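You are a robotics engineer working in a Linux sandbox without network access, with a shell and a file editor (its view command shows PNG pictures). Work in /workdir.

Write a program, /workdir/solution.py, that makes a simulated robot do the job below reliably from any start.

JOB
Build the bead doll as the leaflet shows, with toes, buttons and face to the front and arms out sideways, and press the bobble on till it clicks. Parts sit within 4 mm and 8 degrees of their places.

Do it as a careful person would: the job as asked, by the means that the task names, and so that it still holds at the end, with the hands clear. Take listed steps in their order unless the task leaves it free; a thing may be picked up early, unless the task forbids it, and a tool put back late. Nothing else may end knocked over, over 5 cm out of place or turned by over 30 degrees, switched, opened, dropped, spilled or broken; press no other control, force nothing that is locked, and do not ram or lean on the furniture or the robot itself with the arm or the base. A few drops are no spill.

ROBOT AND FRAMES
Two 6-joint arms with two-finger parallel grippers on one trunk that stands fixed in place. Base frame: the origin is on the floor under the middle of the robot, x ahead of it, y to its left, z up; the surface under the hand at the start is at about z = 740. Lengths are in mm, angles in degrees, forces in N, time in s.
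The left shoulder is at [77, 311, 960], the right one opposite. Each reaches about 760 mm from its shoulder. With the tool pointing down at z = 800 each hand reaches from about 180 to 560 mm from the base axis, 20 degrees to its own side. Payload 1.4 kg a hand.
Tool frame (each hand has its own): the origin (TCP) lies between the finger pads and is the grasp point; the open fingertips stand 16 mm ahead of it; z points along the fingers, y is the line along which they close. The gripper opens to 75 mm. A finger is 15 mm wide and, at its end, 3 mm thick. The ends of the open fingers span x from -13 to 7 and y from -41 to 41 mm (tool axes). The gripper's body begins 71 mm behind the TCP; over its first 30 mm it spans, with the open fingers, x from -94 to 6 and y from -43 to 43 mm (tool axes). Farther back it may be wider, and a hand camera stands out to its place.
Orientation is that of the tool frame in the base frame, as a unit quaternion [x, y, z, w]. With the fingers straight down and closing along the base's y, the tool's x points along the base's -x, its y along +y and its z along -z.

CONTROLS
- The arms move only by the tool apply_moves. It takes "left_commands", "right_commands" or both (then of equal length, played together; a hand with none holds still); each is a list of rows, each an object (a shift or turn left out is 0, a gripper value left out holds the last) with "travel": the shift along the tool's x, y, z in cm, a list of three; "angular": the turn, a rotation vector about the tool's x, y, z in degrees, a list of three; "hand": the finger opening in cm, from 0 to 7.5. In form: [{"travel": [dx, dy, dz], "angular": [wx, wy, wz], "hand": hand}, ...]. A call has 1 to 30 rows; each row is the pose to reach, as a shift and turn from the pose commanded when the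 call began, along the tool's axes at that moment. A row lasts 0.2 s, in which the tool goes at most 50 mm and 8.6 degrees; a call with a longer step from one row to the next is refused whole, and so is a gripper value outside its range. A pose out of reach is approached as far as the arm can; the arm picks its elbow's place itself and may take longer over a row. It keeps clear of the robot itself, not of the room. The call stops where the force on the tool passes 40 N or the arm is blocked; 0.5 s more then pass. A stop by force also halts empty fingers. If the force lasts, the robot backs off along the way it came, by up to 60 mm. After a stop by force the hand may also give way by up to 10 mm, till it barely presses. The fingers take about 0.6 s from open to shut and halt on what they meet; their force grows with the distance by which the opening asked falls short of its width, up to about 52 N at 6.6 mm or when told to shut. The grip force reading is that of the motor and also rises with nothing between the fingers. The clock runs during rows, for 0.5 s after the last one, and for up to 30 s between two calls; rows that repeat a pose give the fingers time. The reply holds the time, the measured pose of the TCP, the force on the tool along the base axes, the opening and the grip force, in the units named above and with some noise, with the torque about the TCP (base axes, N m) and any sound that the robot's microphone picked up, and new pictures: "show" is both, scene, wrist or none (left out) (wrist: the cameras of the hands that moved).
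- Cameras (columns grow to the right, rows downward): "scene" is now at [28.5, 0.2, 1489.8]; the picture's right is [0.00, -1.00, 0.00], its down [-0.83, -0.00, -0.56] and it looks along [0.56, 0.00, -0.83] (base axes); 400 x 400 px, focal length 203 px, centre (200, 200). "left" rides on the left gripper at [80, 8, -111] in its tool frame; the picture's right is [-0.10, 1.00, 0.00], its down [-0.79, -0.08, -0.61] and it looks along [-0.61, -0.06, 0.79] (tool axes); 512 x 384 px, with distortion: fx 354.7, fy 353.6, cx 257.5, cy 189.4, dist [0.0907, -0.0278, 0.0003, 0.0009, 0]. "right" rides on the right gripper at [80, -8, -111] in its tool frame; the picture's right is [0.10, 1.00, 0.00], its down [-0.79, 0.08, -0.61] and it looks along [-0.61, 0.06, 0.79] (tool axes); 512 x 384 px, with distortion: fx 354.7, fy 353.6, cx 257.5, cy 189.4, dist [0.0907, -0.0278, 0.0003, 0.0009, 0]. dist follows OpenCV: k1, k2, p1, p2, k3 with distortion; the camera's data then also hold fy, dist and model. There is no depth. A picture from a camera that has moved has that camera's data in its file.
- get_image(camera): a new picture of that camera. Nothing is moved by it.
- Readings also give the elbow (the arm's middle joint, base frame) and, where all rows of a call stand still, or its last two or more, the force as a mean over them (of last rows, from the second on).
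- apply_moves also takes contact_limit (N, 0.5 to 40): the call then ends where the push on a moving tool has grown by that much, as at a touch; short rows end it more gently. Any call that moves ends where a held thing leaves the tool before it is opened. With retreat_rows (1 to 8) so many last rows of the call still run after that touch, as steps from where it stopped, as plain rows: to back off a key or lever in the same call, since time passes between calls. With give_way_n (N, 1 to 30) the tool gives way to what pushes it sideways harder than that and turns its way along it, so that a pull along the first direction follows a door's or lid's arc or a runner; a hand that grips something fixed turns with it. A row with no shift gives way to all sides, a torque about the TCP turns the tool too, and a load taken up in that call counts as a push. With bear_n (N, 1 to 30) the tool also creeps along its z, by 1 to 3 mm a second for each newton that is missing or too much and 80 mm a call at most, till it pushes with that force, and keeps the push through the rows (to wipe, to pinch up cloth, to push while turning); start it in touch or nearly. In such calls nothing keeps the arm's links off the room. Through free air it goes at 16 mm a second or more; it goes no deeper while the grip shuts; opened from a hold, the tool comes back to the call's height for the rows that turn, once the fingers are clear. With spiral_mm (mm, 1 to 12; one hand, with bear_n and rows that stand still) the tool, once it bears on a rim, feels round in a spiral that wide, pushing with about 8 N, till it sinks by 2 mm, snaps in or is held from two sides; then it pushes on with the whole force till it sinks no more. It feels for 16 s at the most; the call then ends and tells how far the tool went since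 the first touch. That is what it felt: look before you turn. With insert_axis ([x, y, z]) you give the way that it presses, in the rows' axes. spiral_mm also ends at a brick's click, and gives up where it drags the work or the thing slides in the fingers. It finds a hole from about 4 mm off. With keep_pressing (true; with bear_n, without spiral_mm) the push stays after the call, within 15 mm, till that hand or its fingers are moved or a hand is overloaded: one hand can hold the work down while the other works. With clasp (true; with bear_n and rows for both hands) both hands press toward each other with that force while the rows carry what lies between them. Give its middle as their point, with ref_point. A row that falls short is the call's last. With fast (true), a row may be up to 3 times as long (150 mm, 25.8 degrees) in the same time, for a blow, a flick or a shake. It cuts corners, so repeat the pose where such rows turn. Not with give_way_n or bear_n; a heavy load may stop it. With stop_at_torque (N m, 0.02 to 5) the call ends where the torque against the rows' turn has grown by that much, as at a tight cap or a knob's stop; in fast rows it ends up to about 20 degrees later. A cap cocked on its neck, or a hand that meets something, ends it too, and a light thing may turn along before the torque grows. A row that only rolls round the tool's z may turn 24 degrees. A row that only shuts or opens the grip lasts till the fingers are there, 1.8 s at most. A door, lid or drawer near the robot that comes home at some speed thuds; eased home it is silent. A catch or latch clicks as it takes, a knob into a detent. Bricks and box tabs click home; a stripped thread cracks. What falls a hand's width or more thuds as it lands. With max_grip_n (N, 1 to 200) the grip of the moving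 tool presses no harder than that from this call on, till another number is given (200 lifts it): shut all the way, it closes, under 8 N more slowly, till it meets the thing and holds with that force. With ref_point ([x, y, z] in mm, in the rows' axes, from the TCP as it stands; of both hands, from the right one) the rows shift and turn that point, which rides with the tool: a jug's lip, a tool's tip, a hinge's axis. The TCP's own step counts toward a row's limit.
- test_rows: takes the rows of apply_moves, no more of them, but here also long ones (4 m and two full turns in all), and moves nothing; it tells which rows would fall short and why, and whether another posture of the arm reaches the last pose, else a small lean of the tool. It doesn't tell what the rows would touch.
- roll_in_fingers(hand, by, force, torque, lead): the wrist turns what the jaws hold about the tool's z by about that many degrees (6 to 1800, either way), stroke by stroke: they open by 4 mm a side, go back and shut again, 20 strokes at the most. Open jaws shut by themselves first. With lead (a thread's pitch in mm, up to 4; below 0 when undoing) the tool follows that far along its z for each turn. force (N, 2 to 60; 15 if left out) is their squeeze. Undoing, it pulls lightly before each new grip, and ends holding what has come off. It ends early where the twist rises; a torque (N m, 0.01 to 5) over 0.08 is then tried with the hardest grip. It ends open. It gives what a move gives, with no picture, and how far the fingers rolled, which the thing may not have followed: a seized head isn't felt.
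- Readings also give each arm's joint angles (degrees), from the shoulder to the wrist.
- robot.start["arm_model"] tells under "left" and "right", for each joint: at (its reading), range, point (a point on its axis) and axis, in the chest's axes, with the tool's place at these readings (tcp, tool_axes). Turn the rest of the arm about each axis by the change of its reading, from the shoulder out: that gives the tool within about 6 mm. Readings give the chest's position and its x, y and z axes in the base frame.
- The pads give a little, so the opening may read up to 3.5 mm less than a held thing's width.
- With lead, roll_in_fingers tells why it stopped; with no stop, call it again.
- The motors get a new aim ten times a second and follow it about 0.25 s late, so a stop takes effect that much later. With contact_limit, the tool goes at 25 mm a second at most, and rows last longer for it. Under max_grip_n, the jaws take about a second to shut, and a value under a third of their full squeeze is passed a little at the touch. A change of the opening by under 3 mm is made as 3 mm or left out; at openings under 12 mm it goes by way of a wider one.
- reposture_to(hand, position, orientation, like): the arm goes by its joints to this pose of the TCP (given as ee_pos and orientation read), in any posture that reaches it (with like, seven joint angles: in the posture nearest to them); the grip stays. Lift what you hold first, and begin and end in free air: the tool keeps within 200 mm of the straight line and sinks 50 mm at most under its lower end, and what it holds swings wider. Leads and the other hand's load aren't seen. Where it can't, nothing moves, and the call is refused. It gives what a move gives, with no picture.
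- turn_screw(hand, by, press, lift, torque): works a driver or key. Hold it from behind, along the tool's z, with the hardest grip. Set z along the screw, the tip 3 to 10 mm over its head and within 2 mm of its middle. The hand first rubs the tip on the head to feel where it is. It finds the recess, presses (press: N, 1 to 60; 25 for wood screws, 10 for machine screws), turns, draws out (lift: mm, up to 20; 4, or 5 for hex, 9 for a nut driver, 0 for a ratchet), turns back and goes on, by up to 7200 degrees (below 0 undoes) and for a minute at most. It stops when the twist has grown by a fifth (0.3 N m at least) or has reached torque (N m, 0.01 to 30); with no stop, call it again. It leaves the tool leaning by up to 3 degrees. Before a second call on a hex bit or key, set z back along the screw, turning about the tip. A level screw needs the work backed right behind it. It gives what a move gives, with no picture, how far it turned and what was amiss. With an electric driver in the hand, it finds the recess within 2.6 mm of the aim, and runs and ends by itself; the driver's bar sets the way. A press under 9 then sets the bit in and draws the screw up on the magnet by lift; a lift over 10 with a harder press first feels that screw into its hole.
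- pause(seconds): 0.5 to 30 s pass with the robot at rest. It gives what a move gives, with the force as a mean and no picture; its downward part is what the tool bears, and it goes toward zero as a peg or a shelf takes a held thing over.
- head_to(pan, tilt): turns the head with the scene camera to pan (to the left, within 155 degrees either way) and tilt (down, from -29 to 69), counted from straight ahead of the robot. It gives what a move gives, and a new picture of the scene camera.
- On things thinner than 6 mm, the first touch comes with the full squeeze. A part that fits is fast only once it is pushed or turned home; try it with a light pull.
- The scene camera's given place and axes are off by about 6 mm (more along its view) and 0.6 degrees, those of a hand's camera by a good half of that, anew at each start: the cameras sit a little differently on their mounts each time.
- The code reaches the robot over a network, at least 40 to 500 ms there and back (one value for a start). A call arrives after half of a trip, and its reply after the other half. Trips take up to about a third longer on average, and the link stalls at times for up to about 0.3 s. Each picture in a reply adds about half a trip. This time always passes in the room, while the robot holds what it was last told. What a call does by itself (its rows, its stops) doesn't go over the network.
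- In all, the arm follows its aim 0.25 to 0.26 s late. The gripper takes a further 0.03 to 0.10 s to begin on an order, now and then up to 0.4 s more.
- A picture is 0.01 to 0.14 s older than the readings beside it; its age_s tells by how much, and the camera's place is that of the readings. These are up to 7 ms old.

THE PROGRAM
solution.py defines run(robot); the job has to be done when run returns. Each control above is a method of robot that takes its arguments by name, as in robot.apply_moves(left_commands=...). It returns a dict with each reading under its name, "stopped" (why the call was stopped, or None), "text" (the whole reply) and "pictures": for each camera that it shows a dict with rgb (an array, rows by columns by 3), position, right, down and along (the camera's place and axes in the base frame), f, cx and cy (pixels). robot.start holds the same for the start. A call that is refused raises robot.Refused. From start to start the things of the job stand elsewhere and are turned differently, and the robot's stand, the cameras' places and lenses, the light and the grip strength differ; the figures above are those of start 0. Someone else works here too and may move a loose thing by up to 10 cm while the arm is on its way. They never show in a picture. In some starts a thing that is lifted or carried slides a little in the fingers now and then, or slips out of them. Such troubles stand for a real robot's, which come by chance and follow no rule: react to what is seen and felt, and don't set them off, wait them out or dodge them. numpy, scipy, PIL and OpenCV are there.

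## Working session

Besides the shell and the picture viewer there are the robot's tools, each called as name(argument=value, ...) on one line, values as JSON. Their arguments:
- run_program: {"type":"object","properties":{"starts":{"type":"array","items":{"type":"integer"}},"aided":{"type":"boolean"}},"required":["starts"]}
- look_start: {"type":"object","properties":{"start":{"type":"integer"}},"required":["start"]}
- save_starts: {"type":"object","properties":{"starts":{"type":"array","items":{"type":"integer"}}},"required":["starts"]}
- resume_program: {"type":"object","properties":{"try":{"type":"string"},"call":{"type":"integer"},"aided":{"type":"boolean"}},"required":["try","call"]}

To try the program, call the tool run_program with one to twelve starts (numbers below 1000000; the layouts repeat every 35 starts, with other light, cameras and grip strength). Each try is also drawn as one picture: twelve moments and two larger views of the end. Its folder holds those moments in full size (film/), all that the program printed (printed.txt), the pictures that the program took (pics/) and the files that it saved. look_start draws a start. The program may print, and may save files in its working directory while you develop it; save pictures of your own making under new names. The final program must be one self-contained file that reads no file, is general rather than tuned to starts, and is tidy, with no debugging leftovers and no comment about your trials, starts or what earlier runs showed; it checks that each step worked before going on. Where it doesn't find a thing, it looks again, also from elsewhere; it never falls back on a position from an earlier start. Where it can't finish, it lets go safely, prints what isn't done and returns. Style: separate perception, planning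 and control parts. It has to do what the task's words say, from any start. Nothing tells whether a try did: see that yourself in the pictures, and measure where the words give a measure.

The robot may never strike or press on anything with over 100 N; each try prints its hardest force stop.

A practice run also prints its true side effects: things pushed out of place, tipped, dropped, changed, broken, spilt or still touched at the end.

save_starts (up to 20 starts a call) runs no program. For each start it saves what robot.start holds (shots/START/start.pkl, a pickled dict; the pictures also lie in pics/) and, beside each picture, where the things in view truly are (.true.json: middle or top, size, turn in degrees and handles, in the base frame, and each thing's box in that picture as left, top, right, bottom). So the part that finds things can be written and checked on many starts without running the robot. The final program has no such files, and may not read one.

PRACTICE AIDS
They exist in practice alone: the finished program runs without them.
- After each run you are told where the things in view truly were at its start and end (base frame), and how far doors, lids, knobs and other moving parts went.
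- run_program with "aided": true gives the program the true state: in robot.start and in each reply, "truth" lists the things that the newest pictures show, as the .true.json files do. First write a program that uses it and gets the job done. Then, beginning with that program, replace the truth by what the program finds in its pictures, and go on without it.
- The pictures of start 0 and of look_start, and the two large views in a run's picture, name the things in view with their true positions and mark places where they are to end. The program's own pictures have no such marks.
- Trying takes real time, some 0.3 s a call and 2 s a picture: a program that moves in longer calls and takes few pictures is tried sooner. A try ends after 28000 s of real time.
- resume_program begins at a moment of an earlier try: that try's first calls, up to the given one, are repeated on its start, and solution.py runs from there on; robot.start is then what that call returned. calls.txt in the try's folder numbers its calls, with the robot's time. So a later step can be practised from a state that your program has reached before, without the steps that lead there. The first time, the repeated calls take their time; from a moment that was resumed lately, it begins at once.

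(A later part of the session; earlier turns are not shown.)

View /workdir/w/a.png

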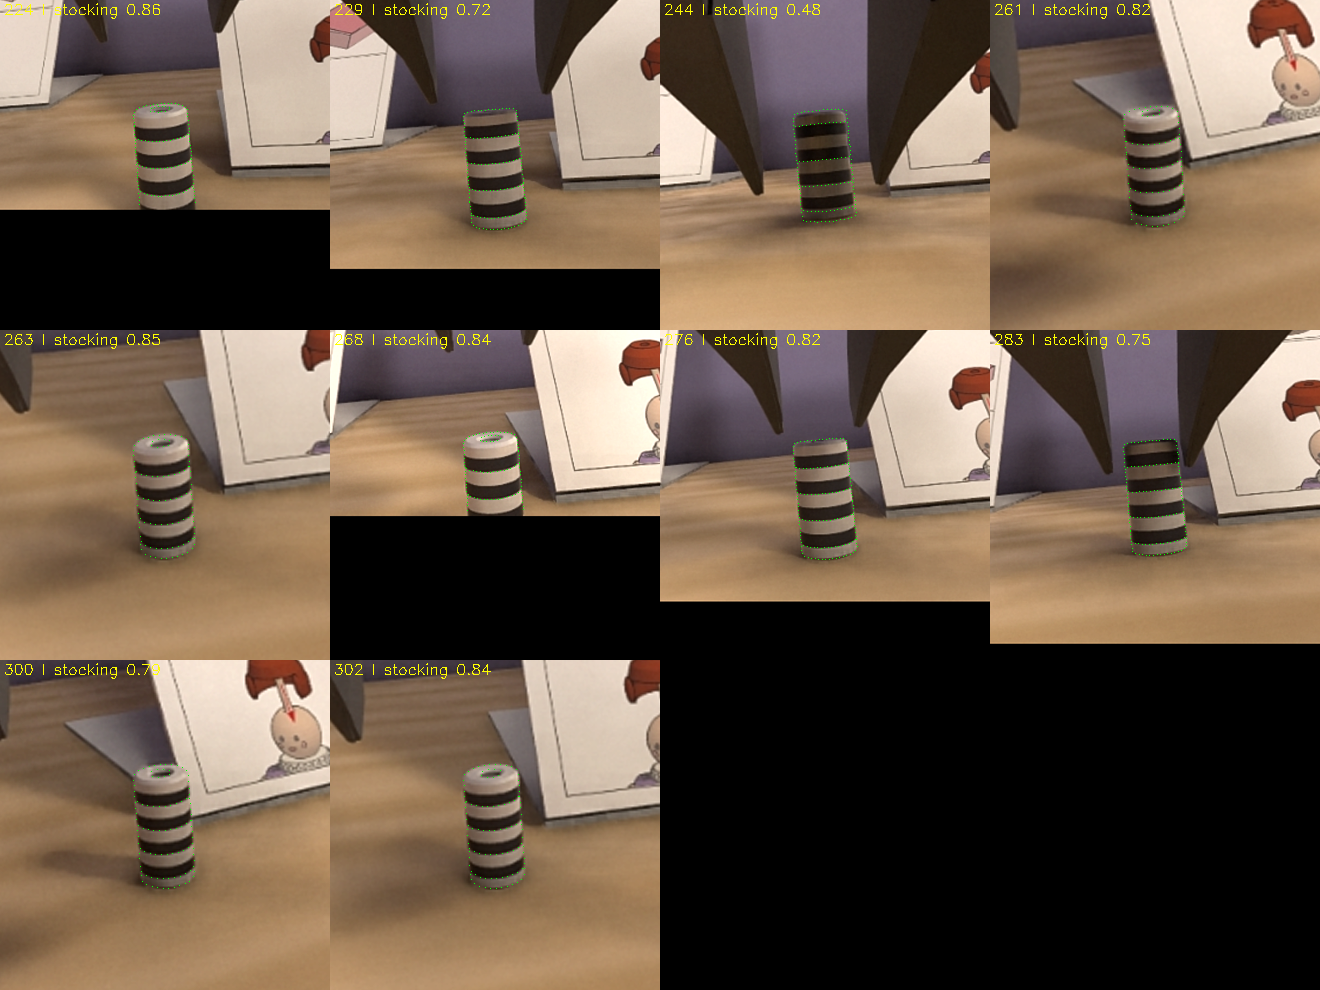

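```bash
cd /workdir; ls; ls src w | head -100; wc -l src/*.py; ls runs | tail -20
```

```text
pics
runs
shots
solution.py
src
src_027
src_030
src_034
src_035
start0
w
src:
__pycache__
control.py
doll.py
geometry.py
hands.py
job.py
planning.py
scene.py
shapes.py
vision.py
world.py

w:
V.pkl
V2.pkl
__pycache__
a.png
apart.pkl
armdbg.py
armdbg2.py
armlay.py
b.png
base.py
body.npz
body.py
body2.py
boot.py
build.py
c1.txt
c2.txt
cand.py
chk.py
col.py
colstats.pkl
corr.py
crops.py
crops2.py
cs.py
d1.py
d2.py
d3.py
d4.py
dev.py
drag.py
drag2.py
ds.py
e1.py
e2.py
e3.py
e4.py
e5.py
e6.py
ed.py
f1.txt
f2.txt
f21.txt
f34.txt
fake.py
fin.py
fing.pkl
fing.py
fing2.py
flip.py
flip2.py
hy.py
hy2.py
kerr.py
kerr2.py
kin.py
lay.py
lay2.py
lg.sh
lint.py
maps.py
mon.sh
mon.txt
par.json
pert.py
plan.py
plan2.py
q.py
resurvey.py
route.pkl
scenes0.png
scenes1.png
scenes2.png
shape.py
sheet.py
single.py
sol_034.py
sol_survey.py
src_v1
st.py
survey.py
sw.py
sw2.py
sw3.py
t1.py
t2.py
   175 src/control.py
   282 src/doll.py
   170 src/geometry.py
   152 src/hands.py
   468 src/job.py
   521 src/planning.py
   419 src/scene.py
   228 src/shapes.py
   235 src/vision.py
   262 src/world.py
  2912 total
033_start29
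033_start30
033_start32
033_start34
033_start4
033_start5
034_start105
034_start139
035_start107
035_start112
035_start115
035_start117
035_start119
035_start121
035_start123
035_start126
035_start127
035_start128
035_start130
035_start139
```

```bash
cd /workdir; cat src/control.py
```

```text
from shapes import *
# ---- begin
# ======================================================================================
# Control: moving an arm with soft, sticky joints. Poses here are as the motors read them.
# ======================================================================================
class Trouble(Exception):
    """A step did not go as planned; the caller may look again and retry."""


class Arm:
    # How far the command must lead a joint before it follows, going up and going down, and more for each N m of load.
    DRAG = np.array([[0.52, 0.43, 0.35, 0.5, 0.85, 0.8], [0.52, 0.66, 0.7, 0.6, 0.85, 0.8]])
    LOAD_DRAG = np.array([0.0, 0.105, 0.1, 0.5, 0.55, 0.0])
    # Scatter of the smallest step that each joint can make.
    SCATTER = np.array([0.08, 0.16, 0.2, 0.14, 0.1, 0.1])
    # Torque of each joint, in N m, for a degree by which the command leads it.
    STIFFNESS = np.array([1.4, 1.4, 1.4, 0.175, 0.175, 0.175])
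    SUBSETS = [np.flatnonzero(pick) for pick in np.ndindex(*[2] * 6) if any(pick)]

    def __init__(self, robot, side):
        self.robot, self.side = robot, side
        self.chain = Chain(robot.start, side)
        self.drag, self.boost, self.heard = self.DRAG.copy(), np.zeros((2, 6)), ""
        self.read(robot.start)
        self.resynchronise()

    def read(self, reply):
        """Take the joint angles from a reply, refined by the tool's pose, which is read more finely."""
        q = np.array(reply[self.side + "_joint angles"])[Chain.JOINTS]
        tool, slope = self.chain.pose(q), self.chain.jacobian(q)
        axes = Rotation.from_quat(reply[self.side + "_orientation"]).as_matrix()
        miss = np.r_[reply[self.side + "_ee_pos"] - tool[:3, 3], rotation_vector(axes @ tool[:3, :3].T), np.zeros(6)]
        noise = np.repeat([0.1, 0.12, 0.05, 0.05], 3)
        self.q = q + np.linalg.lstsq(np.vstack([slope, np.eye(6)]) / noise[:, None], miss / noise, rcond=None)[0]
        self.opening, self.reply = reply[self.side + "_width"], reply

    def rows(self, postures):
        steps = step_between(self.aim_pose, self.chain.pose(np.array(postures)))
        return [{"travel": list(step[:3] / 10), "angular": list(step[3:])} for step in steps]

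    def spaced(self, postures, stride=40.0, twist=7.5):
        """The way through these postures, filled in so that no row is too long."""
        filled = []
        for a, b in zip(postures, postures[1:]):
            count = 1
            while True:
                way = np.linspace(a, b, count + 1)
                tools = self.chain.pose(way)
                steps = step_between(tools[:-1], tools[1:])
                excess = max(np.linalg.norm(steps[:, :3], axis=1).max() / stride,
                             np.linalg.norm(steps[:, 3:], axis=1).max() / twist, np.abs(b - a).max() / count / 10)
                if excess <= 1:
                    break
                count = max(count + 1, int(count * excess))
            filled.extend(way[1:])
        return filled

    def send(self, postures, opening=None, **options):
        """Command these postures one after the other, and note the sounds that are heard."""
        postures = self.spaced([self.aim, *np.clip(postures, self.chain.low + 0.3, self.chain.high - 0.3)], 48, 8.3)
        for first in range(0, len(postures), 30):
            batch = postures[first:first + 30]
            rows = self.rows(batch)
            if opening is not None:
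                rows = [dict(row, hand=float(np.clip(opening, 0, OPEN)) / 10) for row in rows]
            reply = self.robot.apply_moves(**{self.side + "_commands": rows}, **options)
            self.read(reply)
            self.aim, self.aim_pose = batch[-1], self.chain.pose(batch[-1])
            self.heard += str(reply.get("heard") or "")
            if reply["stopped"] or "out of reach" in reply["text"]:
                self.resynchronise()
                if reply["stopped"] or np.abs(self.q - batch[-1]).max() > 4:
                    raise Trouble(f"the {self.side} arm was stopped: {reply['stopped'] or 'out of reach'}")
                return self.send(postures[first + 30:], opening, **options) if postures[first + 30:] else None

    def resynchronise(self):
        """At the start and after a stop the commanded pose is unknown: command the pose that is read."""
        position, orientation, joints = (self.reply[f"{self.side}_{key}"]
                                         for key in ("ee_pos", "orientation", "joint angles"))
        self.aim = self.q.copy()
        self.aim_pose = pose(position, Rotation.from_quat(orientation).as_matrix())
        try:
            self.read(self.robot.reposture_to(hand=self.side, position=position, orientation=orientation, like=joints))
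        except self.robot.Refused:
            pass

    def slack(self, q):
        """The command under which the joints stay at q."""
        return q + (self.drag[0] - self.drag[1]) / 2

    def lead(self, q, motion):
        """The commands under which the joints pass q with that motion."""
        drag = self.drag + self.boost + self.LOAD_DRAG * np.abs(self.chain.load(q))[:, None]
        share = np.clip(np.abs(motion) / 0.03, 0, 1)
        return self.slack(q) * (1 - share) + share * (q + np.where(motion > 0, drag[:, 0], -drag[:, 1]))

    def follow(self, way, stride=40.0, opening=None, **options):
        """Go through the postures, leading each joint by its friction, and relax at the end."""
        way = np.array([self.q, *self.spaced([self.q, *way], stride, min(7.5, stride / 2))])
        way = np.insert(way, -1, (way[-2] + 2 * way[-1]) / 3, axis=0)
        rows, self.boost = self.lead(way[1:], np.diff(way, axis=0)), np.zeros((2, 6))
        self.send([*rows, self.slack(way[-1])], opening, **options)

    def twitch(self, change):
        """Move some joints a little, and learn from how far they went. One that sticks is led farther next time."""
        before, boost = self.q, self.boost
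        self.follow([before + change], stride=3.0)
        for joint in np.flatnonzero(np.abs(change) > 0.05):
            way, wanted = (int(change[joint] < 0), joint), abs(change[joint])
            short = wanted - (self.q - before)[joint] * np.sign(change[joint])
            if short > wanted - 0.12:
                self.boost[way] = min(boost[way] + min(wanted, 0.35), 1.0)
            else:
                self.drag[way] += 0.25 * np.clip(short + boost[way], -0.4, 0.4)
        self.drag = np.clip(self.drag, self.DRAG - 0.5, self.DRAG + 0.7)

    def miss(self, goal, point):
        """Shift and turn that bring a point that rides with the tool to its place at the goal posture."""
        tool, target = self.chain.pose(self.q), self.chain.pose(goal)
        return np.r_[apply(target, point[None])[0] - apply(tool, point[None])[0],
                     rotation_vector(target[:3, :3] @ tool[:3, :3].T)]

    def step(self, goal, point, across, upward, angle):
        """One twitch towards the goal, with no more joints than are worth their scatter."""
        scale = 1 / np.array([across, across, upward, angle, angle, angle])
        miss, halfway = scale * self.miss(goal, point), (self.q + goal) / 2
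        slope = scale[:, None] * self.chain.jacobian(halfway, apply(self.chain.pose(halfway), point[None])[0])
        best, change = np.inf, np.zeros(6)
        for joints in self.SUBSETS:
            steps = np.linalg.lstsq(slope[:, joints], miss, rcond=None)[0]
            left = miss - slope[:, joints] @ steps
            cost = left @ left + ((slope[:, joints] * self.SCATTER[joints]) ** 2).sum()
            if cost < best:
                best, change = cost, np.zeros(6)
                change[joints] = steps
        self.twitch(change)

    def settle(self, goal, point, across, upward, angle, tries=12):
        """Twitch until the point is at its place within the tolerances; return the miss as a share of them."""
        for attempt in range(tries + 1):
            miss = self.miss(goal, point)
            worst = max(np.hypot(*miss[:2]) / across, abs(miss[2]) / upward, np.linalg.norm(miss[3:]) / angle)
            if worst < 1 + 0.04 * attempt or attempt == tries:
                return worst
            self.step(goal, point, across, upward, angle)

    def wiggle(self, goal, radius):
        """Go round a posture in small level circles, which lets a hole slide down the tip of a peg."""
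        circles = shifted(self.chain.pose(goal), radius * turn(Z, np.arange(0.0, 720.0, 40.0))[:, :, 0])
        self.follow([*self.chain.solve(circles)[0], goal])

    def press(self, point, most, sound):
        """Push a point that rides with the tool straight down, harder and harder, until that sound is heard.
        Each joint is led by just the torque that the push needs, for the soft wrist would otherwise swing aside."""
        start, trim = self.chain.pose(self.q), np.zeros(6)
        first = apply(start, point[None])[0]
        for force in np.arange(0.0, most, 1.5):
            moved = apply(self.chain.pose(self.q), point[None])[0] - first
            if sound in self.heard or np.hypot(*moved[:2]) > 6 or moved[2] < -14:
                break
            slope, goal = self.chain.jacobian(self.q, first + moved), self.chain.solve(shifted(start, Z * moved[2]))[0]
            trim += 0.7 * (goal - self.q)
            sinking = np.linalg.solve(slope, np.r_[-Z, 0, 0, 0])
            torques = -force * np.degrees(slope[2]) / 1000
            command = self.lead(goal[None], sinking[None])[0] + torques / self.STIFFNESS + trim
            self.send([*np.linspace(self.aim, command, 4)[1:], command, command])
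        self.send(np.linspace(self.aim, self.slack(self.q), 8)[1:])

    def set_fingers(self, opening, force=None):
        options = {} if force is None else {"max_grip_n": force}
        self.send([self.aim] * 3, opening, **options)

    def picture(self):
        self.send([self.aim], show="wrist")
        return self.reply["pictures"][self.side]
```

```bash
cd /workdir; cat src/hands.py src/job.py
```

```text
from doll import *
from scene import *
from control import *
# ---- begin
# ======================================================================================
# Control, part 2: both hands and their cameras, in the room as the filter knows it
# ======================================================================================
# Poses of the tool as x, y, z, heading and pitch: out of the way, and for pictures of the whole table.
PARKING = {"left": (230, 470, 1030, 20, 10), "right": (230, -470, 1030, -20, 10)}
SURVEY = {"left": [(270, 400, 985, -80, -15), (420, 400, 985, -80, 0), (420, 80, 985, -80, 15), (370, 0, 985, -40, 15),
                   (420, 240, 985, 0, 15), (420, 160, 985, 40, 15), (420, 0, 1040, 80, -30), (420, 160, 1040, 100, -30),
                   (320, 240, 1040, 120, -30)],
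          "right": [(420, -320, 985, 80, 15), (420, -80, 985, 80, 15), (270, 80, 985, 60, 15), (270, -160, 985, 20, 0),
                    (370, -160, 985, -20, 15)]}


class Hands:
    def __init__(self, robot):
        self.scene = Scene(robot.start)
        self.world = self.scene.world
        self.arms = {side: Arm(robot, side) for side in SIDES}
        self.parking = {side: self.fixed_posture(side, PARKING[side]) for side in SIDES}

    def fixed_posture(self, side, values):
        return self.arms[side].chain.solve(pose(values[:3], tool_axes(*values[3:])))[0]

    def stance(self):
        return {side: (arm.q, arm.opening) for side, arm in self.arms.items()}

    def sync(self):
        for side, (q, opening) in self.stance().items():
            self.world.move_arm(side, q, opening)

    def tool(self, side):
        self.sync()
        return self.world.arms[side].tool()

    def posture(self, side, tool):
        self.sync()
        q, room = self.world.arms[side].posture(tool[None])
        if room[0] < 0:
            raise Trouble(f"a pose is out of the {side} arm's reach")
        return q[0]

    def look(self, side):
        sighting = self.scene.sighting(side, self.arms[side].picture(), self.stance())
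        self.scene.take_in([sighting])
        return sighting

    def first_survey(self):
        """Pictures of the whole table from well above it, before anything is known of it."""
        shots = []
        for side in SIDES:
            self.arms[side].follow([self.parking[side]], opening=OPEN)
        for side, arm in self.arms.items():
            for values in SURVEY[side]:
                arm.follow([self.fixed_posture(side, values)])
                shots.append((side, arm.picture(), self.stance()))
                self.scene.learn_light(*shots[-1][:2])
            arm.follow([self.parking[side]])
        return [self.scene.sighting(*shot) for shot in shots]

    def travel(self, side, goal):
        """Go to a posture through free air, high up if that can be done, and say whether a way was found."""
        self.sync()
        arm, load, space = self.arms[side], self.world.held_by(side), Space(self.world, side)
        for narrow, height, rounds in ((0.0, 210.0, 150), (0.0, 0.0, 400), (200.0, 0.0, 1200)):
            way = Route(space, [arm.q, goal], arm.opening, load, narrow, height).solve(rounds)
            if way is not None:
                arm.follow(way, 25.0 if load else 40.0)
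                self.sync()
                return True
        return False

    def go_to(self, side, tool):
        if not self.travel(side, self.posture(side, tool)):
            raise Trouble(f"there is no free way for the {side} arm")

    def draw_near(self, side, tool):
        """Go to a free place some way above a pose, and say whether there is one."""
        self.sync()
        back = unit(np.cross(Z, tool[:3, 1]))
        q, room = self.world.arms[side].posture(shifted(tool, np.array([85 * Z + 20 * back, 65 * Z + 55 * back])))
        free = (room > 3) & (Space(self.world, side).gaps(q, OPEN)[0] > 14)
        return free.any() and self.travel(side, q[free.argmax()])

    def park(self, side):
        arm = self.arms[side]
        if np.abs(arm.q - self.parking[side]).max() > 5 and not self.travel(side, self.parking[side]):
            raise Trouble(f"the {side} arm cannot get out of the way")
        if arm.opening < OPEN - 5 and not self.world.held_by(side):
            arm.set_fingers(OPEN)

    def view(self, targets, side=None, **wishes):
        """Take a picture of some points from the best place that a given hand, or either free hand, gets to."""
        self.sync()
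        options = []
        for option in [side] if side else [option for option in SIDES if not self.world.held_by(option)]:
            other_posture = self.arms[opposite(option)].q if side else self.parking[opposite(option)]
            options += viewpoints(self.world, option, other_posture, targets, **wishes)
        for _, option, goal in sorted(options, key=lambda entry: entry[0]):
            if not side:
                self.park(opposite(option))
            if self.travel(option, goal):
                if self.arms[option].opening < OPEN - 5:
                    self.arms[option].set_fingers(OPEN)
                return self.look(option)

    def settle(self, side, tool, point, across, upward, angle, tries=12):
        """Bring the tool to a pose, judged by a point that rides with it."""
        worst = self.arms[side].settle(self.posture(side, tool), point, across, upward, angle, tries)
        self.sync()
        return worst

    def glide(self, side, tool, point, stride=12.0, across=1.0):
        """Go to a pose in short steps that keep a point on a straight line."""
        arm, start = self.arms[side], self.tool(side)
        ends = apply(np.array([start, tool]), point[None])[:, 0]
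        swing = rotation_vector(tool[:3, :3] @ start[:3, :3].T)
        count = int(max(np.linalg.norm(ends[1] - ends[0]) / stride, np.linalg.norm(swing) / (0.7 * stride))) + 1
        for share in np.arange(1, count + 1) / count:
            middle = ends[0] + share * (ends[1] - ends[0])
            goal = self.posture(side, pose(middle, rotation(share * swing) @ start[:3, :3]) @ pose(-point))
            arm.step(goal, point, across / 2, 2.0, across / 2)
            if (arm.settle(goal, point, across, 3.0, 1.2 * across, tries=3) > 1.7
                    and arm.settle(goal, point, 2 * across, 4.5, 2.4 * across, tries=2) > 1.1):
                raise Trouble(f"the {side} hand is held up")
        self.sync()

    def widest(self, side, tools, width, without=(), most=9.0):
        """The opening round a width that leaves the fingers as much room outside as inside, at all these poses."""
        space, postures = Space(self.world, side, without), np.array([self.posture(side, tool) for tool in tools])
        for margin in np.arange(most, 2.0, -1.0):
            if space.gaps(postures, min(OPEN, width + 2 * margin), reach=10.0)[0].min() > 0.6 * margin:
                break
        return float(np.clip(width + 2 * margin, 12.5, OPEN))

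    def way_out(self, side, body, tool, width):
        """The direction in which open fingers best leave a part, and after how far they are clear of it."""
        self.sync()
        space, cloud = Space(self.world, side, [body]), cKDTree(apply(self.world.pose_of(body), skin_points(body.kind)))
        distances, options = np.arange(3.0, 100.0, 4.0), []
        for out, handicap in ((Z, 0), (unit(np.cross(Z, tool[:3, 1])), 14), (-tool[:3, 2], 10)):
            tools = shifted(tool, distances[:, None] * out)
            shut, opened = ((cloud.query(apply(tools, hand[:, :3]), distance_upper_bound=45)[0] - hand[:, 3]).min(1)
                            for hand in (hand_balls(side, 0), hand_balls(side, width + 9)))
            clear = distances[shut < 0].max(initial=0) + 2
            used = distances < clear + HOVER
            q, room = self.world.arms[side].posture(tools[used])
            gap = min(np.min(space.gaps(q, width + 4, reach=10.0)), opened[used].min(), room.min(), 3.0)
            options.append((clear + handicap - 20 * gap, out, clear))
        return min(options, key=lambda option: option[0])[1:]
from hands import *
# ---- begin
# ======================================================================================
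# The job
# ======================================================================================
class Builder:
    GRIP_FORCE, FULL_GRIP, PRESS_FORCE = 30.0, 200.0, 27.0
    MOST_MOVES, MOST_TROUBLES, MOST_SEARCHES = 180, 12, 3
    INSPECTED = ("bodice", "arm", "head", "wig", "bobble")

    def __init__(self, robot):
        self.hands = Hands(robot)
        self.scene, self.world, self.arms = self.hands.scene, self.hands.world, self.hands.arms
        self.doll = self.attempt = None
        self.exits, self.searches = {}, 0

    def note(self, *words):
        pass

    # ---------------------------------------------------------------- looking
    def survey(self):
        sightings = self.hands.first_survey()
        self.scene.calibrate(sightings)
        self.scene.take_stock(sightings)
        if self.scene.wanted():
            self.scene.take_stock(sightings, self.scene.wanted())
        self.hands.sync()
        if self.scene.wanted():
            self.search([], everywhere=True)
        if not self.world.of_kind("plinth"):
            raise Trouble("the plinth was not found")
        self.doll = Doll(self.world)

    def search(self, spots, everywhere):
        """Look for the missing parts round some spots, and then, if asked, all over the table."""
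        self.note("search", None, self.scene.wanted(), spots)
        grid = [np.array([x, y, TABLE + 20]) for x in (270, 430, 590) for y in (-200, -40, 120, 280, 420)] * everywhere
        grid.sort(key=lambda spot: np.linalg.norm(spot - (spots or [(430, 100, TABLE)])[0]))
        visits = [(spot, near) for spot in spots for near in (220.0, 300.0)] + [(spot, 260.0) for spot in grid]
        sightings = []
        for spot, near in visits:
            for _ in range(2):
                across = spot - sightings[-1].camera[:3, 3] if sightings else None
                sighting = self.hands.view(spot[None], near=near, across=across)
                sightings = sightings[-5:] + [sighting] * bool(sighting)
            wanted = self.scene.wanted()
            haunts = {kind: self.doll.haunts(kind) for kind in wanted} if self.doll else {}
            for body in self.scene.take_stock(sightings, wanted, haunts):
                self.note("found", body)
                if self.doll:
                    self.doll.adopt(body)
            self.hands.sync()
            if not self.scene.wanted():
                return

    def find(self, body, everywhere=True):
        """Look for a part that is not where it was."""
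        body.misses, body.mounted, before = max(body.misses, 1), False, body.place
        self.search([apply(before, middle_of(body.kind)[None])[0]], everywhere)
        if body is not self.doll.plinth:
            self.doll.adopt(body)
        elif body.misses or np.linalg.norm(body.place[:2, 3] - before[:2, 3]) < 1e-3:
            body.mounted = True
        else:
            self.doll.follow_plinth(before)

    def examine(self, body):
        """Look at a part from new sides until it is sure where it stands and which way it faces."""
        body.examined, around = True, turn(Z, np.arange(0.0, 360.0, 30.0))[:, :, 0]
        for views in range(4):
            if body.misses > 1 or (body.faced and body.confirmed and (views or not body.fallen)):
                return
            middle = apply(body.place, middle_of(body.kind)[None])
            offsets = np.reshape(body.seen_from, (-1, 3)) - middle
            known = (np.exp(3 * unit(offsets) @ around.T) / np.linalg.norm(offsets, axis=1)[:, None] ** 2).sum(0)
            self.hands.view(middle, facing=around[known.argmin()])

    def inspect(self, bodies):
        """Look at some of the doll's parts from its front, or at an arm from its side. Return those not seen."""
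        unseen, facing = set(bodies), self.doll.front
        if [body.kind for body in bodies] == ["arm"]:
            facing = facing + 2 * bodies[0].place[:3, 0]
        for body in bodies:
            body.examined = True
            self.world.loosen([body], spread_of(0, 0, 0, 4.0 if body.kind == "head" else 2.5), body.place)
        for angle in (0, 50, -50) if bodies else ():
            targets = np.array([apply(body.place, middle_of(body.kind)[None])[0] for body in unseen])
            sighting = self.hands.view(targets, facing=turn(Z, angle) @ facing, near=150.0 + np.ptp(targets[:, 2]))
            unseen = {body for body in unseen if not (sighting and body in sighting.fits and body.faced)}
            if not unseen:
                break
        self.note("checked", list(bodies), unseen)
        return unseen

    def review(self):
        """Look the whole doll over."""
        for kinds in (("shoe", "bodice"), ("head", "wig", "hat", "bobble")):
            self.inspect([part for part in self.doll.parts if part.kind in kinds])
        for arm in self.world.of_kind("arm"):
            self.inspect([arm])

    def check_load(self, body, slip=1.0):
        """See where a carried part now sits in the fingers."""
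        self.feel_load(body)
        self.doll.carried(body, slip)
        sighting = self.hands.look(body.holder)
        for wider in (1.0, 2.5):
            if body not in sighting.fits and body.misses:
                pads = self.hands.tool(body.holder) @ pose(PAD)
                self.world.loosen([body], spread_of(2.5, 2.5, 6, 6) * wider ** 2, pads)
                self.scene.take_in([sighting])
        return sighting

    def feel_load(self, body):
        if self.arms[body.holder].opening < max(1.2, 0.4 * body.width - 2):
            self.doll.dropped(body)
            raise Trouble(f"the {body.kind} has slipped out of the fingers")

    # ---------------------------------------------------------------- taking a part
    def fetch(self, body, grasp):
        """Close a hand on a part, where it stands or where the other hand holds it."""
        hands, side, arm = self.hands, grasp.side, self.arms[grasp.side]

        def target(distance=0.0):
            hands.sync()
            return shifted(self.world.pose_of(body) @ grasp.grip, out * distance)

        def recheck(last_chance=False):
            seen.append(body in hands.look(side).fits)
            if last_chance and not (any(seen) or body.mounted or body.holder or body.misses):
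                hands.view(apply(body.place, middle_of(body.kind)[None]), opposite(side))
                hands.park(opposite(side))
            step = step_between(planned, target())
            if (body.misses and not body.holder) or np.linalg.norm(step[:3]) > 12 or np.linalg.norm(step[3:]) > 14:
                raise Trouble(f"the {body.kind} is not as it was")

        planned, seen = self.world.pose_of(body) @ grasp.grip, []
        self.attempt, body.misses = (body, side, planned), 0
        if body.holder:
            out, clear = -planned[:3, 2], Relay.STAND_OFF - HOVER
< truncated lines 293-310 >
... table than ride up on the part.
            hands.settle(side, shifted(target(), -2.0 * (1 + body.empty_grips % 3) * Z), PAD, 0.8, 1.2, 1.2, tries=5)
        self.note("before closing", body)
        opening = arm.opening
        arm.set_fingers(0, self.GRIP_FORCE)
        hands.sync()
        if not -4.5 < arm.opening - grasp.width < 2.5:
            arm.set_fingers(opening)
            self.world.loosen([body], spread_of(3, 0.5, 2, 8))
            body.examined, body.seen_from, body.empty_grips = False, [], body.empty_grips + 1
            raise Trouble(f"the fingers did not close round the {body.kind}")
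        del self.exits[side]
        body.lay = body.lay if body.holder else body.place[:3, :3]
        self.doll.grasped(body, side, apply(grasp.grip, PAD[None])[0], grasp.width)
        self.check_load(body, 0.3)
        self.note("closed", body)

    def lift(self, body):
        """Take a held part up off the table or off its peg, and out from under the robot's stand."""
        hands, side, stop = self.hands, body.holder, self.doll.departure(body)
        body.aloft, above = not stop.peg, shifted(hands.tool(side), Z * stop.rise)
        overhang = STAND.corners[:, 0].max() + 8 - apply(stop.place, skin_points(body.kind))[:, 0].min()
        if stop.peg and stop.peg[0].kind == "rest":
            self.ease_off(body, stop.peg[0])
        elif not stop.peg and overhang > 0:
            for ahead in (0, overhang):
                hands.glide(side, shifted(above, X * ahead + Z * (9 - stop.rise)), body.place[:3, 3], across=3.0)
            above = shifted(above, X * overhang)
        hands.glide(side, above, body.place[:3, 3], across=1.0 if stop.peg else 3.0)
        body.aloft = True
        self.check_load(body)
        self.note("lifted", body)

    def ease_off(self, body, rest):
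        """Raise an arm a little on its post. If it binds there and takes the light rest along, put both back."""
        hands, side, tool = self.hands, body.holder, self.hands.tool(body.holder)
        relative = inverse(rest.place) @ self.world.pose_of(body)
        hands.glide(side, shifted(tool, 8 * Z), body.place[:3, 3], stride=5.0)
        self.world.loosen([rest], spread_of(1.5, 2.0, 3.0, 2.0))
        hands.look(side)
        raised = (rest.place @ relative)[2, 3] - TABLE - relative[2, 3]
        self.note("eased", rest, raised)
        self.doll.landed(rest, pose(TABLE * Z))
        if raised > 3.5 or rest.misses:
            hands.glide(side, tool, body.place[:3, 3], stride=5.0)
            self.world.loosen([rest], spread_of(2.0, 0, 0, 3.0))
            self.release(body, rest, upright(relative[:3, 3], yaw_of(relative)))
            raise Trouble("the arm binds on its post")

    def hand_over(self, body, move):
        hands, giver = self.hands, body.holder
        self.attempt = body, giver, move.place @ move.grasp.grip
        hands.park(opposite(giver))
        hands.go_to(giver, move.place @ inverse(body.place))
        self.check_load(body)
        self.fetch(body, move.taker)
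        self.exits[giver] = hands.tool(giver) @ pose(-Z * Relay.STAND_OFF)
        self.arms[giver].set_fingers(min(OPEN, move.grasp.width + Relay.SLACK))
        self.back_out(giver)
        hands.park(giver)
        self.check_load(body)
        self.note("handed over", body)

    # ---------------------------------------------------------------- leaving a part
    def deliver(self, body, move):
        """Bring a held part to a stop, and let it go there."""
        hands, side = self.hands, body.holder
        support, tip = move.stop.peg or (None, 0.0)
        relative = inverse(support.place) @ move.place if support else move.place
        mouth = MOUTHS.get(body.kind, 0.0)

        def tool_at(height):
            seat = support.place @ relative @ pose(Z * height) if support else shifted(relative, Z * height)
            return seat @ inverse(body.place)

        def hole():
            return apply(body.place, mouth * Z[None])[0]

        self.attempt, self.arms[side].heard = (body, side, tool_at(0)), ""
        if body.aloft:
            hands.park(opposite(side))
            hands.go_to(side, tool_at(move.stop.rise))
            self.check_load(body)
            self.note("hover", body)
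            if support:
                self.thread(body, support, tip - mouth, tool_at, hole)
        body.aloft = False
        try:
            hands.glide(side, tool_at(move.drop + 2.5), hole())
            self.check_load(body, 0.5)
            gap, leeway = (1.8, 1.6) if support else (1.0, 1.0)
            hands.settle(side, tool_at(move.drop + gap), hole(), 1.0, leeway, 1.2)
        except Trouble:
            self.note("held up", body)
            if not body.holder or not (support and self.doll.departure(body).shares_peg(move.stop)):
                raise
        self.note("lowered", body)
        if body.kind == "bobble" and support:
            self.press(body)
        self.release(body, support, relative)

    def thread(self, body, support, tip, tool_at, hole):
        """Put a part's hole over the tip of a peg, with the free hand's camera watching from the side."""
        hands, side = self.hands, body.holder

        def watch():
            sightings = [self.check_load(body, 0.4)] + [hands.look(opposite(side)) for _ in range(bool(watched))]
            return any(part in sighting.fits for sighting in sightings for part in self.doll.parts)

        hands.glide(side, tool_at(tip + 8), hole(), stride=15.0, across=1.5)
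        point = apply(tool_at(tip), hole()[None])[0]
        sight = point - self.world.arms[side].camera()[:3, 3]
        watched = hands.view(point + np.outer([-12, 0, 12], Z), opposite(side), across=sight)
        if self.doll.plinth.misses > 1 and not (watched and support in watched.fits):
            raise Trouble("the plinth is not where it was")
        body.aloft = False
        for attempt in range(6):
            hands.settle(side, tool_at(tip + 3.5), hole(), 1.0, 1.5, 1.2)
            if not watch():
                self.doll.plinth.misses += 2
                raise Trouble("the plinth is not where it was")
            hands.settle(side, tool_at(tip + 2), hole(), 0.7, 1.5, 1.0)
            self.note("aligned", body)
            threaded = tool_at(max(tip - 9, 2.5))
            try:
                hands.glide(side, threaded, hole(), stride=4.0)
            except Trouble:
                self.feel_load(body)
                self.note("wiggle", body)
                self.arms[side].wiggle(hands.posture(side, threaded), 1.5 + 0.3 * attempt)
            if watched:
                self.doll.carried(body, 0.5)
                hands.look(opposite(side))
            else:
                self.check_load(body, 0.5)
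            offset = (inverse(tool_at(tip) @ body.place) @ self.world.pose_of(body))[:3, 3]
            self.note("entered", body, offset)
            if offset[2] < -4.5 and np.hypot(*offset[:2]) < 4:
                return hands.park(opposite(side))
            self.doll.rocked()
            hands.glide(side, shifted(hands.tool(side), Z * (4 - offset[2])), hole(), across=2.0)
        raise Trouble(f"the {body.kind} does not go onto its peg")

    def press(self, body):
        """Push the bobble home."""
        arm = self.arms[body.holder]
        if "snap" not in arm.heard:
            arm.set_fingers(0, self.FULL_GRIP)
            arm.press(body.place[:3, 3], self.PRESS_FORCE, "snap")
            self.hands.sync()
        self.doll.clicked = "snap" in arm.heard
        self.note("pressed", body, arm.heard)

    def release(self, body, support, relative):
        hands, side, arm = self.hands, body.holder, self.arms[body.holder]
        tool = hands.tool(side)
        out, clear = hands.way_out(side, body, tool, body.width)
        self.exits[side] = shifted(tool, out * (clear + HOVER))
        opening = hands.widest(side, [tool, shifted(tool, out * clear / 2)], body.width)
        self.doll.released(body, support, relative)
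        arm.set_fingers(opening, self.GRIP_FORCE)
        self.back_out(side)
        arm.set_fingers(hands.widest(side, [hands.tool(side)], arm.opening, most=25.0))
        seen = body in hands.look(side).fits
        self.note("released", body)
        if not support:
            body.misses, body.examined, body.seen_from = body.misses + (not seen), False, body.seen_from[-2:]
        elif (not seen or body.kind in self.INSPECTED) and self.inspect([body]) and body.misses:
            self.find(body)

    def leave_on_peg(self, body, seat):
        """Let go of a part that cannot be brought to its seat in this grip. Lifting it might take others along."""
        support, yaw = seat.peg[0], yaw_of(inverse(seat.place) @ self.world.pose_of(body))
        self.release(body, support, inverse(support.place) @ seat.place @ upright((0, 0, 0), yaw))
        raise Trouble(f"the {body.kind} cannot be set right in this grip")

    def back_out(self, side):
        """Draw an empty hand away from the parts, along the way that it came or that was chosen for it."""
        hands, goal = self.hands, self.exits.pop(side)
        tool = hands.tool(side)
        way = goal[:3, 3] - tool[:3, 3]
        length = np.linalg.norm(way)
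        if length > HOVER:
            hands.glide(side, shifted(tool, way * (length - HOVER + 3) / length), PAD, across=1.5)
        hands.glide(side, shifted(tool, way), PAD, stride=25.0, across=3.0)

    # ---------------------------------------------------------------- the steps
    def set_aside(self, body):
        """Put a part down at a free place on the table."""
        for _ in range(2 - bool(body.holder)):
            if body.holder and not body.aloft:
                self.lift(body)
            move = self.doll.plan_aside(body, self.hands.parking)
            self.note("plan", body, move)
            if move is None:
                raise Trouble(f"there is no way to put the {body.kind} aside")
            if body.holder:
                self.deliver(body, move)
            else:
                self.fetch(body, move.grasp)

    def advance(self, bodies):
        """Make the next move with one of the parts of a step."""
        body = bodies[0]
        if body.mounted and not body.examined:
            return self.inspect([body])
        if body.loose:
            if body.lost:
                return self.find(body)
            if not body.examined:
                return self.examine(body)
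            if self.doll.burden(body):
                return self.set_aside(self.doll.burden(body))
            if body.kind == "arm" and body.seat is None and len(bodies) == 2 and not bodies[1].lost:
                return self.doll.allot(bodies, self.hands.parking)
        body.corrections += body.mounted
        move = self.doll.plan(body, self.hands.parking)
        self.note("plan", body, move)
        resting, seats = body.holder and not body.aloft, self.doll.own_seats(body)
        if resting and not seats:
            self.lift(body)
        elif move and not body.holder:
            self.fetch(body, move.grasp)
        elif move:
            (self.hand_over if move.taker else self.deliver)(body, move)
        elif resting:
            self.leave_on_peg(body, seats[0])
        elif body.mounted:
            if self.doll.cover(body):
                body.corrections -= 0.5
                self.set_aside(self.doll.cover(body))
        else:
            self.attempt, body.examined = (body, None, np.eye(4)), False
            obstacle = body if body.holder else self.doll.neighbour(body)
            if obstacle:
                self.set_aside(obstacle)
            raise Trouble(f"no way was found to move the {body.kind}")

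    def recover(self):
        """After trouble: get the empty hands clear, and note what was lost."""
        self.hands.sync()
        for side in list(self.exits):
            self.back_out(side)
        for body in filter(None, map(self.world.held_by, SIDES)):
            self.feel_load(body)

    def tend_strays(self, kind):
        """Deal with what is in the way of the next step: a wrong part in a hand, or things that have been moved."""
        held = [body for body in self.world.bodies if body.holder]
        if held and held[0].kind != kind:
            self.set_aside(held[0])
        elif self.doll.plinth.misses > 1 and (not held or held[0].aloft):
            self.find(self.doll.plinth)
            self.doll.plinth.misses = 0
        elif not held:
            for body in self.world.bodies:
                if body.misses > 1 and (body.mounted or body.kind != kind) and not body.sought:
                    body.sought = True
                    if body.loose or (self.inspect([body]) and body.misses > 2):
                        self.find(body, everywhere=False)

    def build(self):
        """Work until every part sits in its place, or until trying again is of no use."""
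        last_kind = ""
        for _ in range(self.MOST_MOVES):
            try:
                self.recover()
                self.tend_strays(self.doll.next_kind()[0])
                kind, bodies = self.doll.next_kind()
                self.note("next", None, kind)
                fresh, last_kind = kind != last_kind, kind
                if fresh and kind in ("bobble", None):
                    self.review()
                elif kind is None:
                    return
                elif bodies and not bodies[0].lost:
                    self.advance(bodies)
                elif self.searches == self.MOST_SEARCHES:
                    return print(f"The {kind} cannot be found.")
                else:
                    self.find(bodies[0]) if bodies else self.search([], everywhere=True)
                    self.searches = (self.searches + 1) * (kind in self.scene.wanted())
            except Trouble as trouble:
                self.note("trouble", None, trouble)
                if self.attempt:
                    body, *grasp = self.attempt
                    body.troubles.append(grasp)
                    if len(body.troubles) > self.MOST_TROUBLES:
                        return print(f"Giving up: {trouble}.")

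    def finish(self):
        """Put down what is still held, and take both hands out of the way."""
        for side in SIDES:
            for action in (self.recover, lambda: self.world.held_by(side) and self.set_aside(self.world.held_by(side)),
                           lambda: self.hands.park(side)):
                try:
                    action()
                except Trouble as trouble:
                    print(f"While tidying up: {trouble}.")


def run(robot):
    builder = Builder(robot)
    try:
        builder.survey()
        builder.build()
    except Trouble as trouble:
        print(f"Stopped: {trouble}.")
    builder.finish()
    undone = builder.doll.undone() if builder.doll else list(STEP_OF)
    print(f"Not done: {', '.join(undone)}." if undone else "The doll is built and the bobble has clicked.")
```

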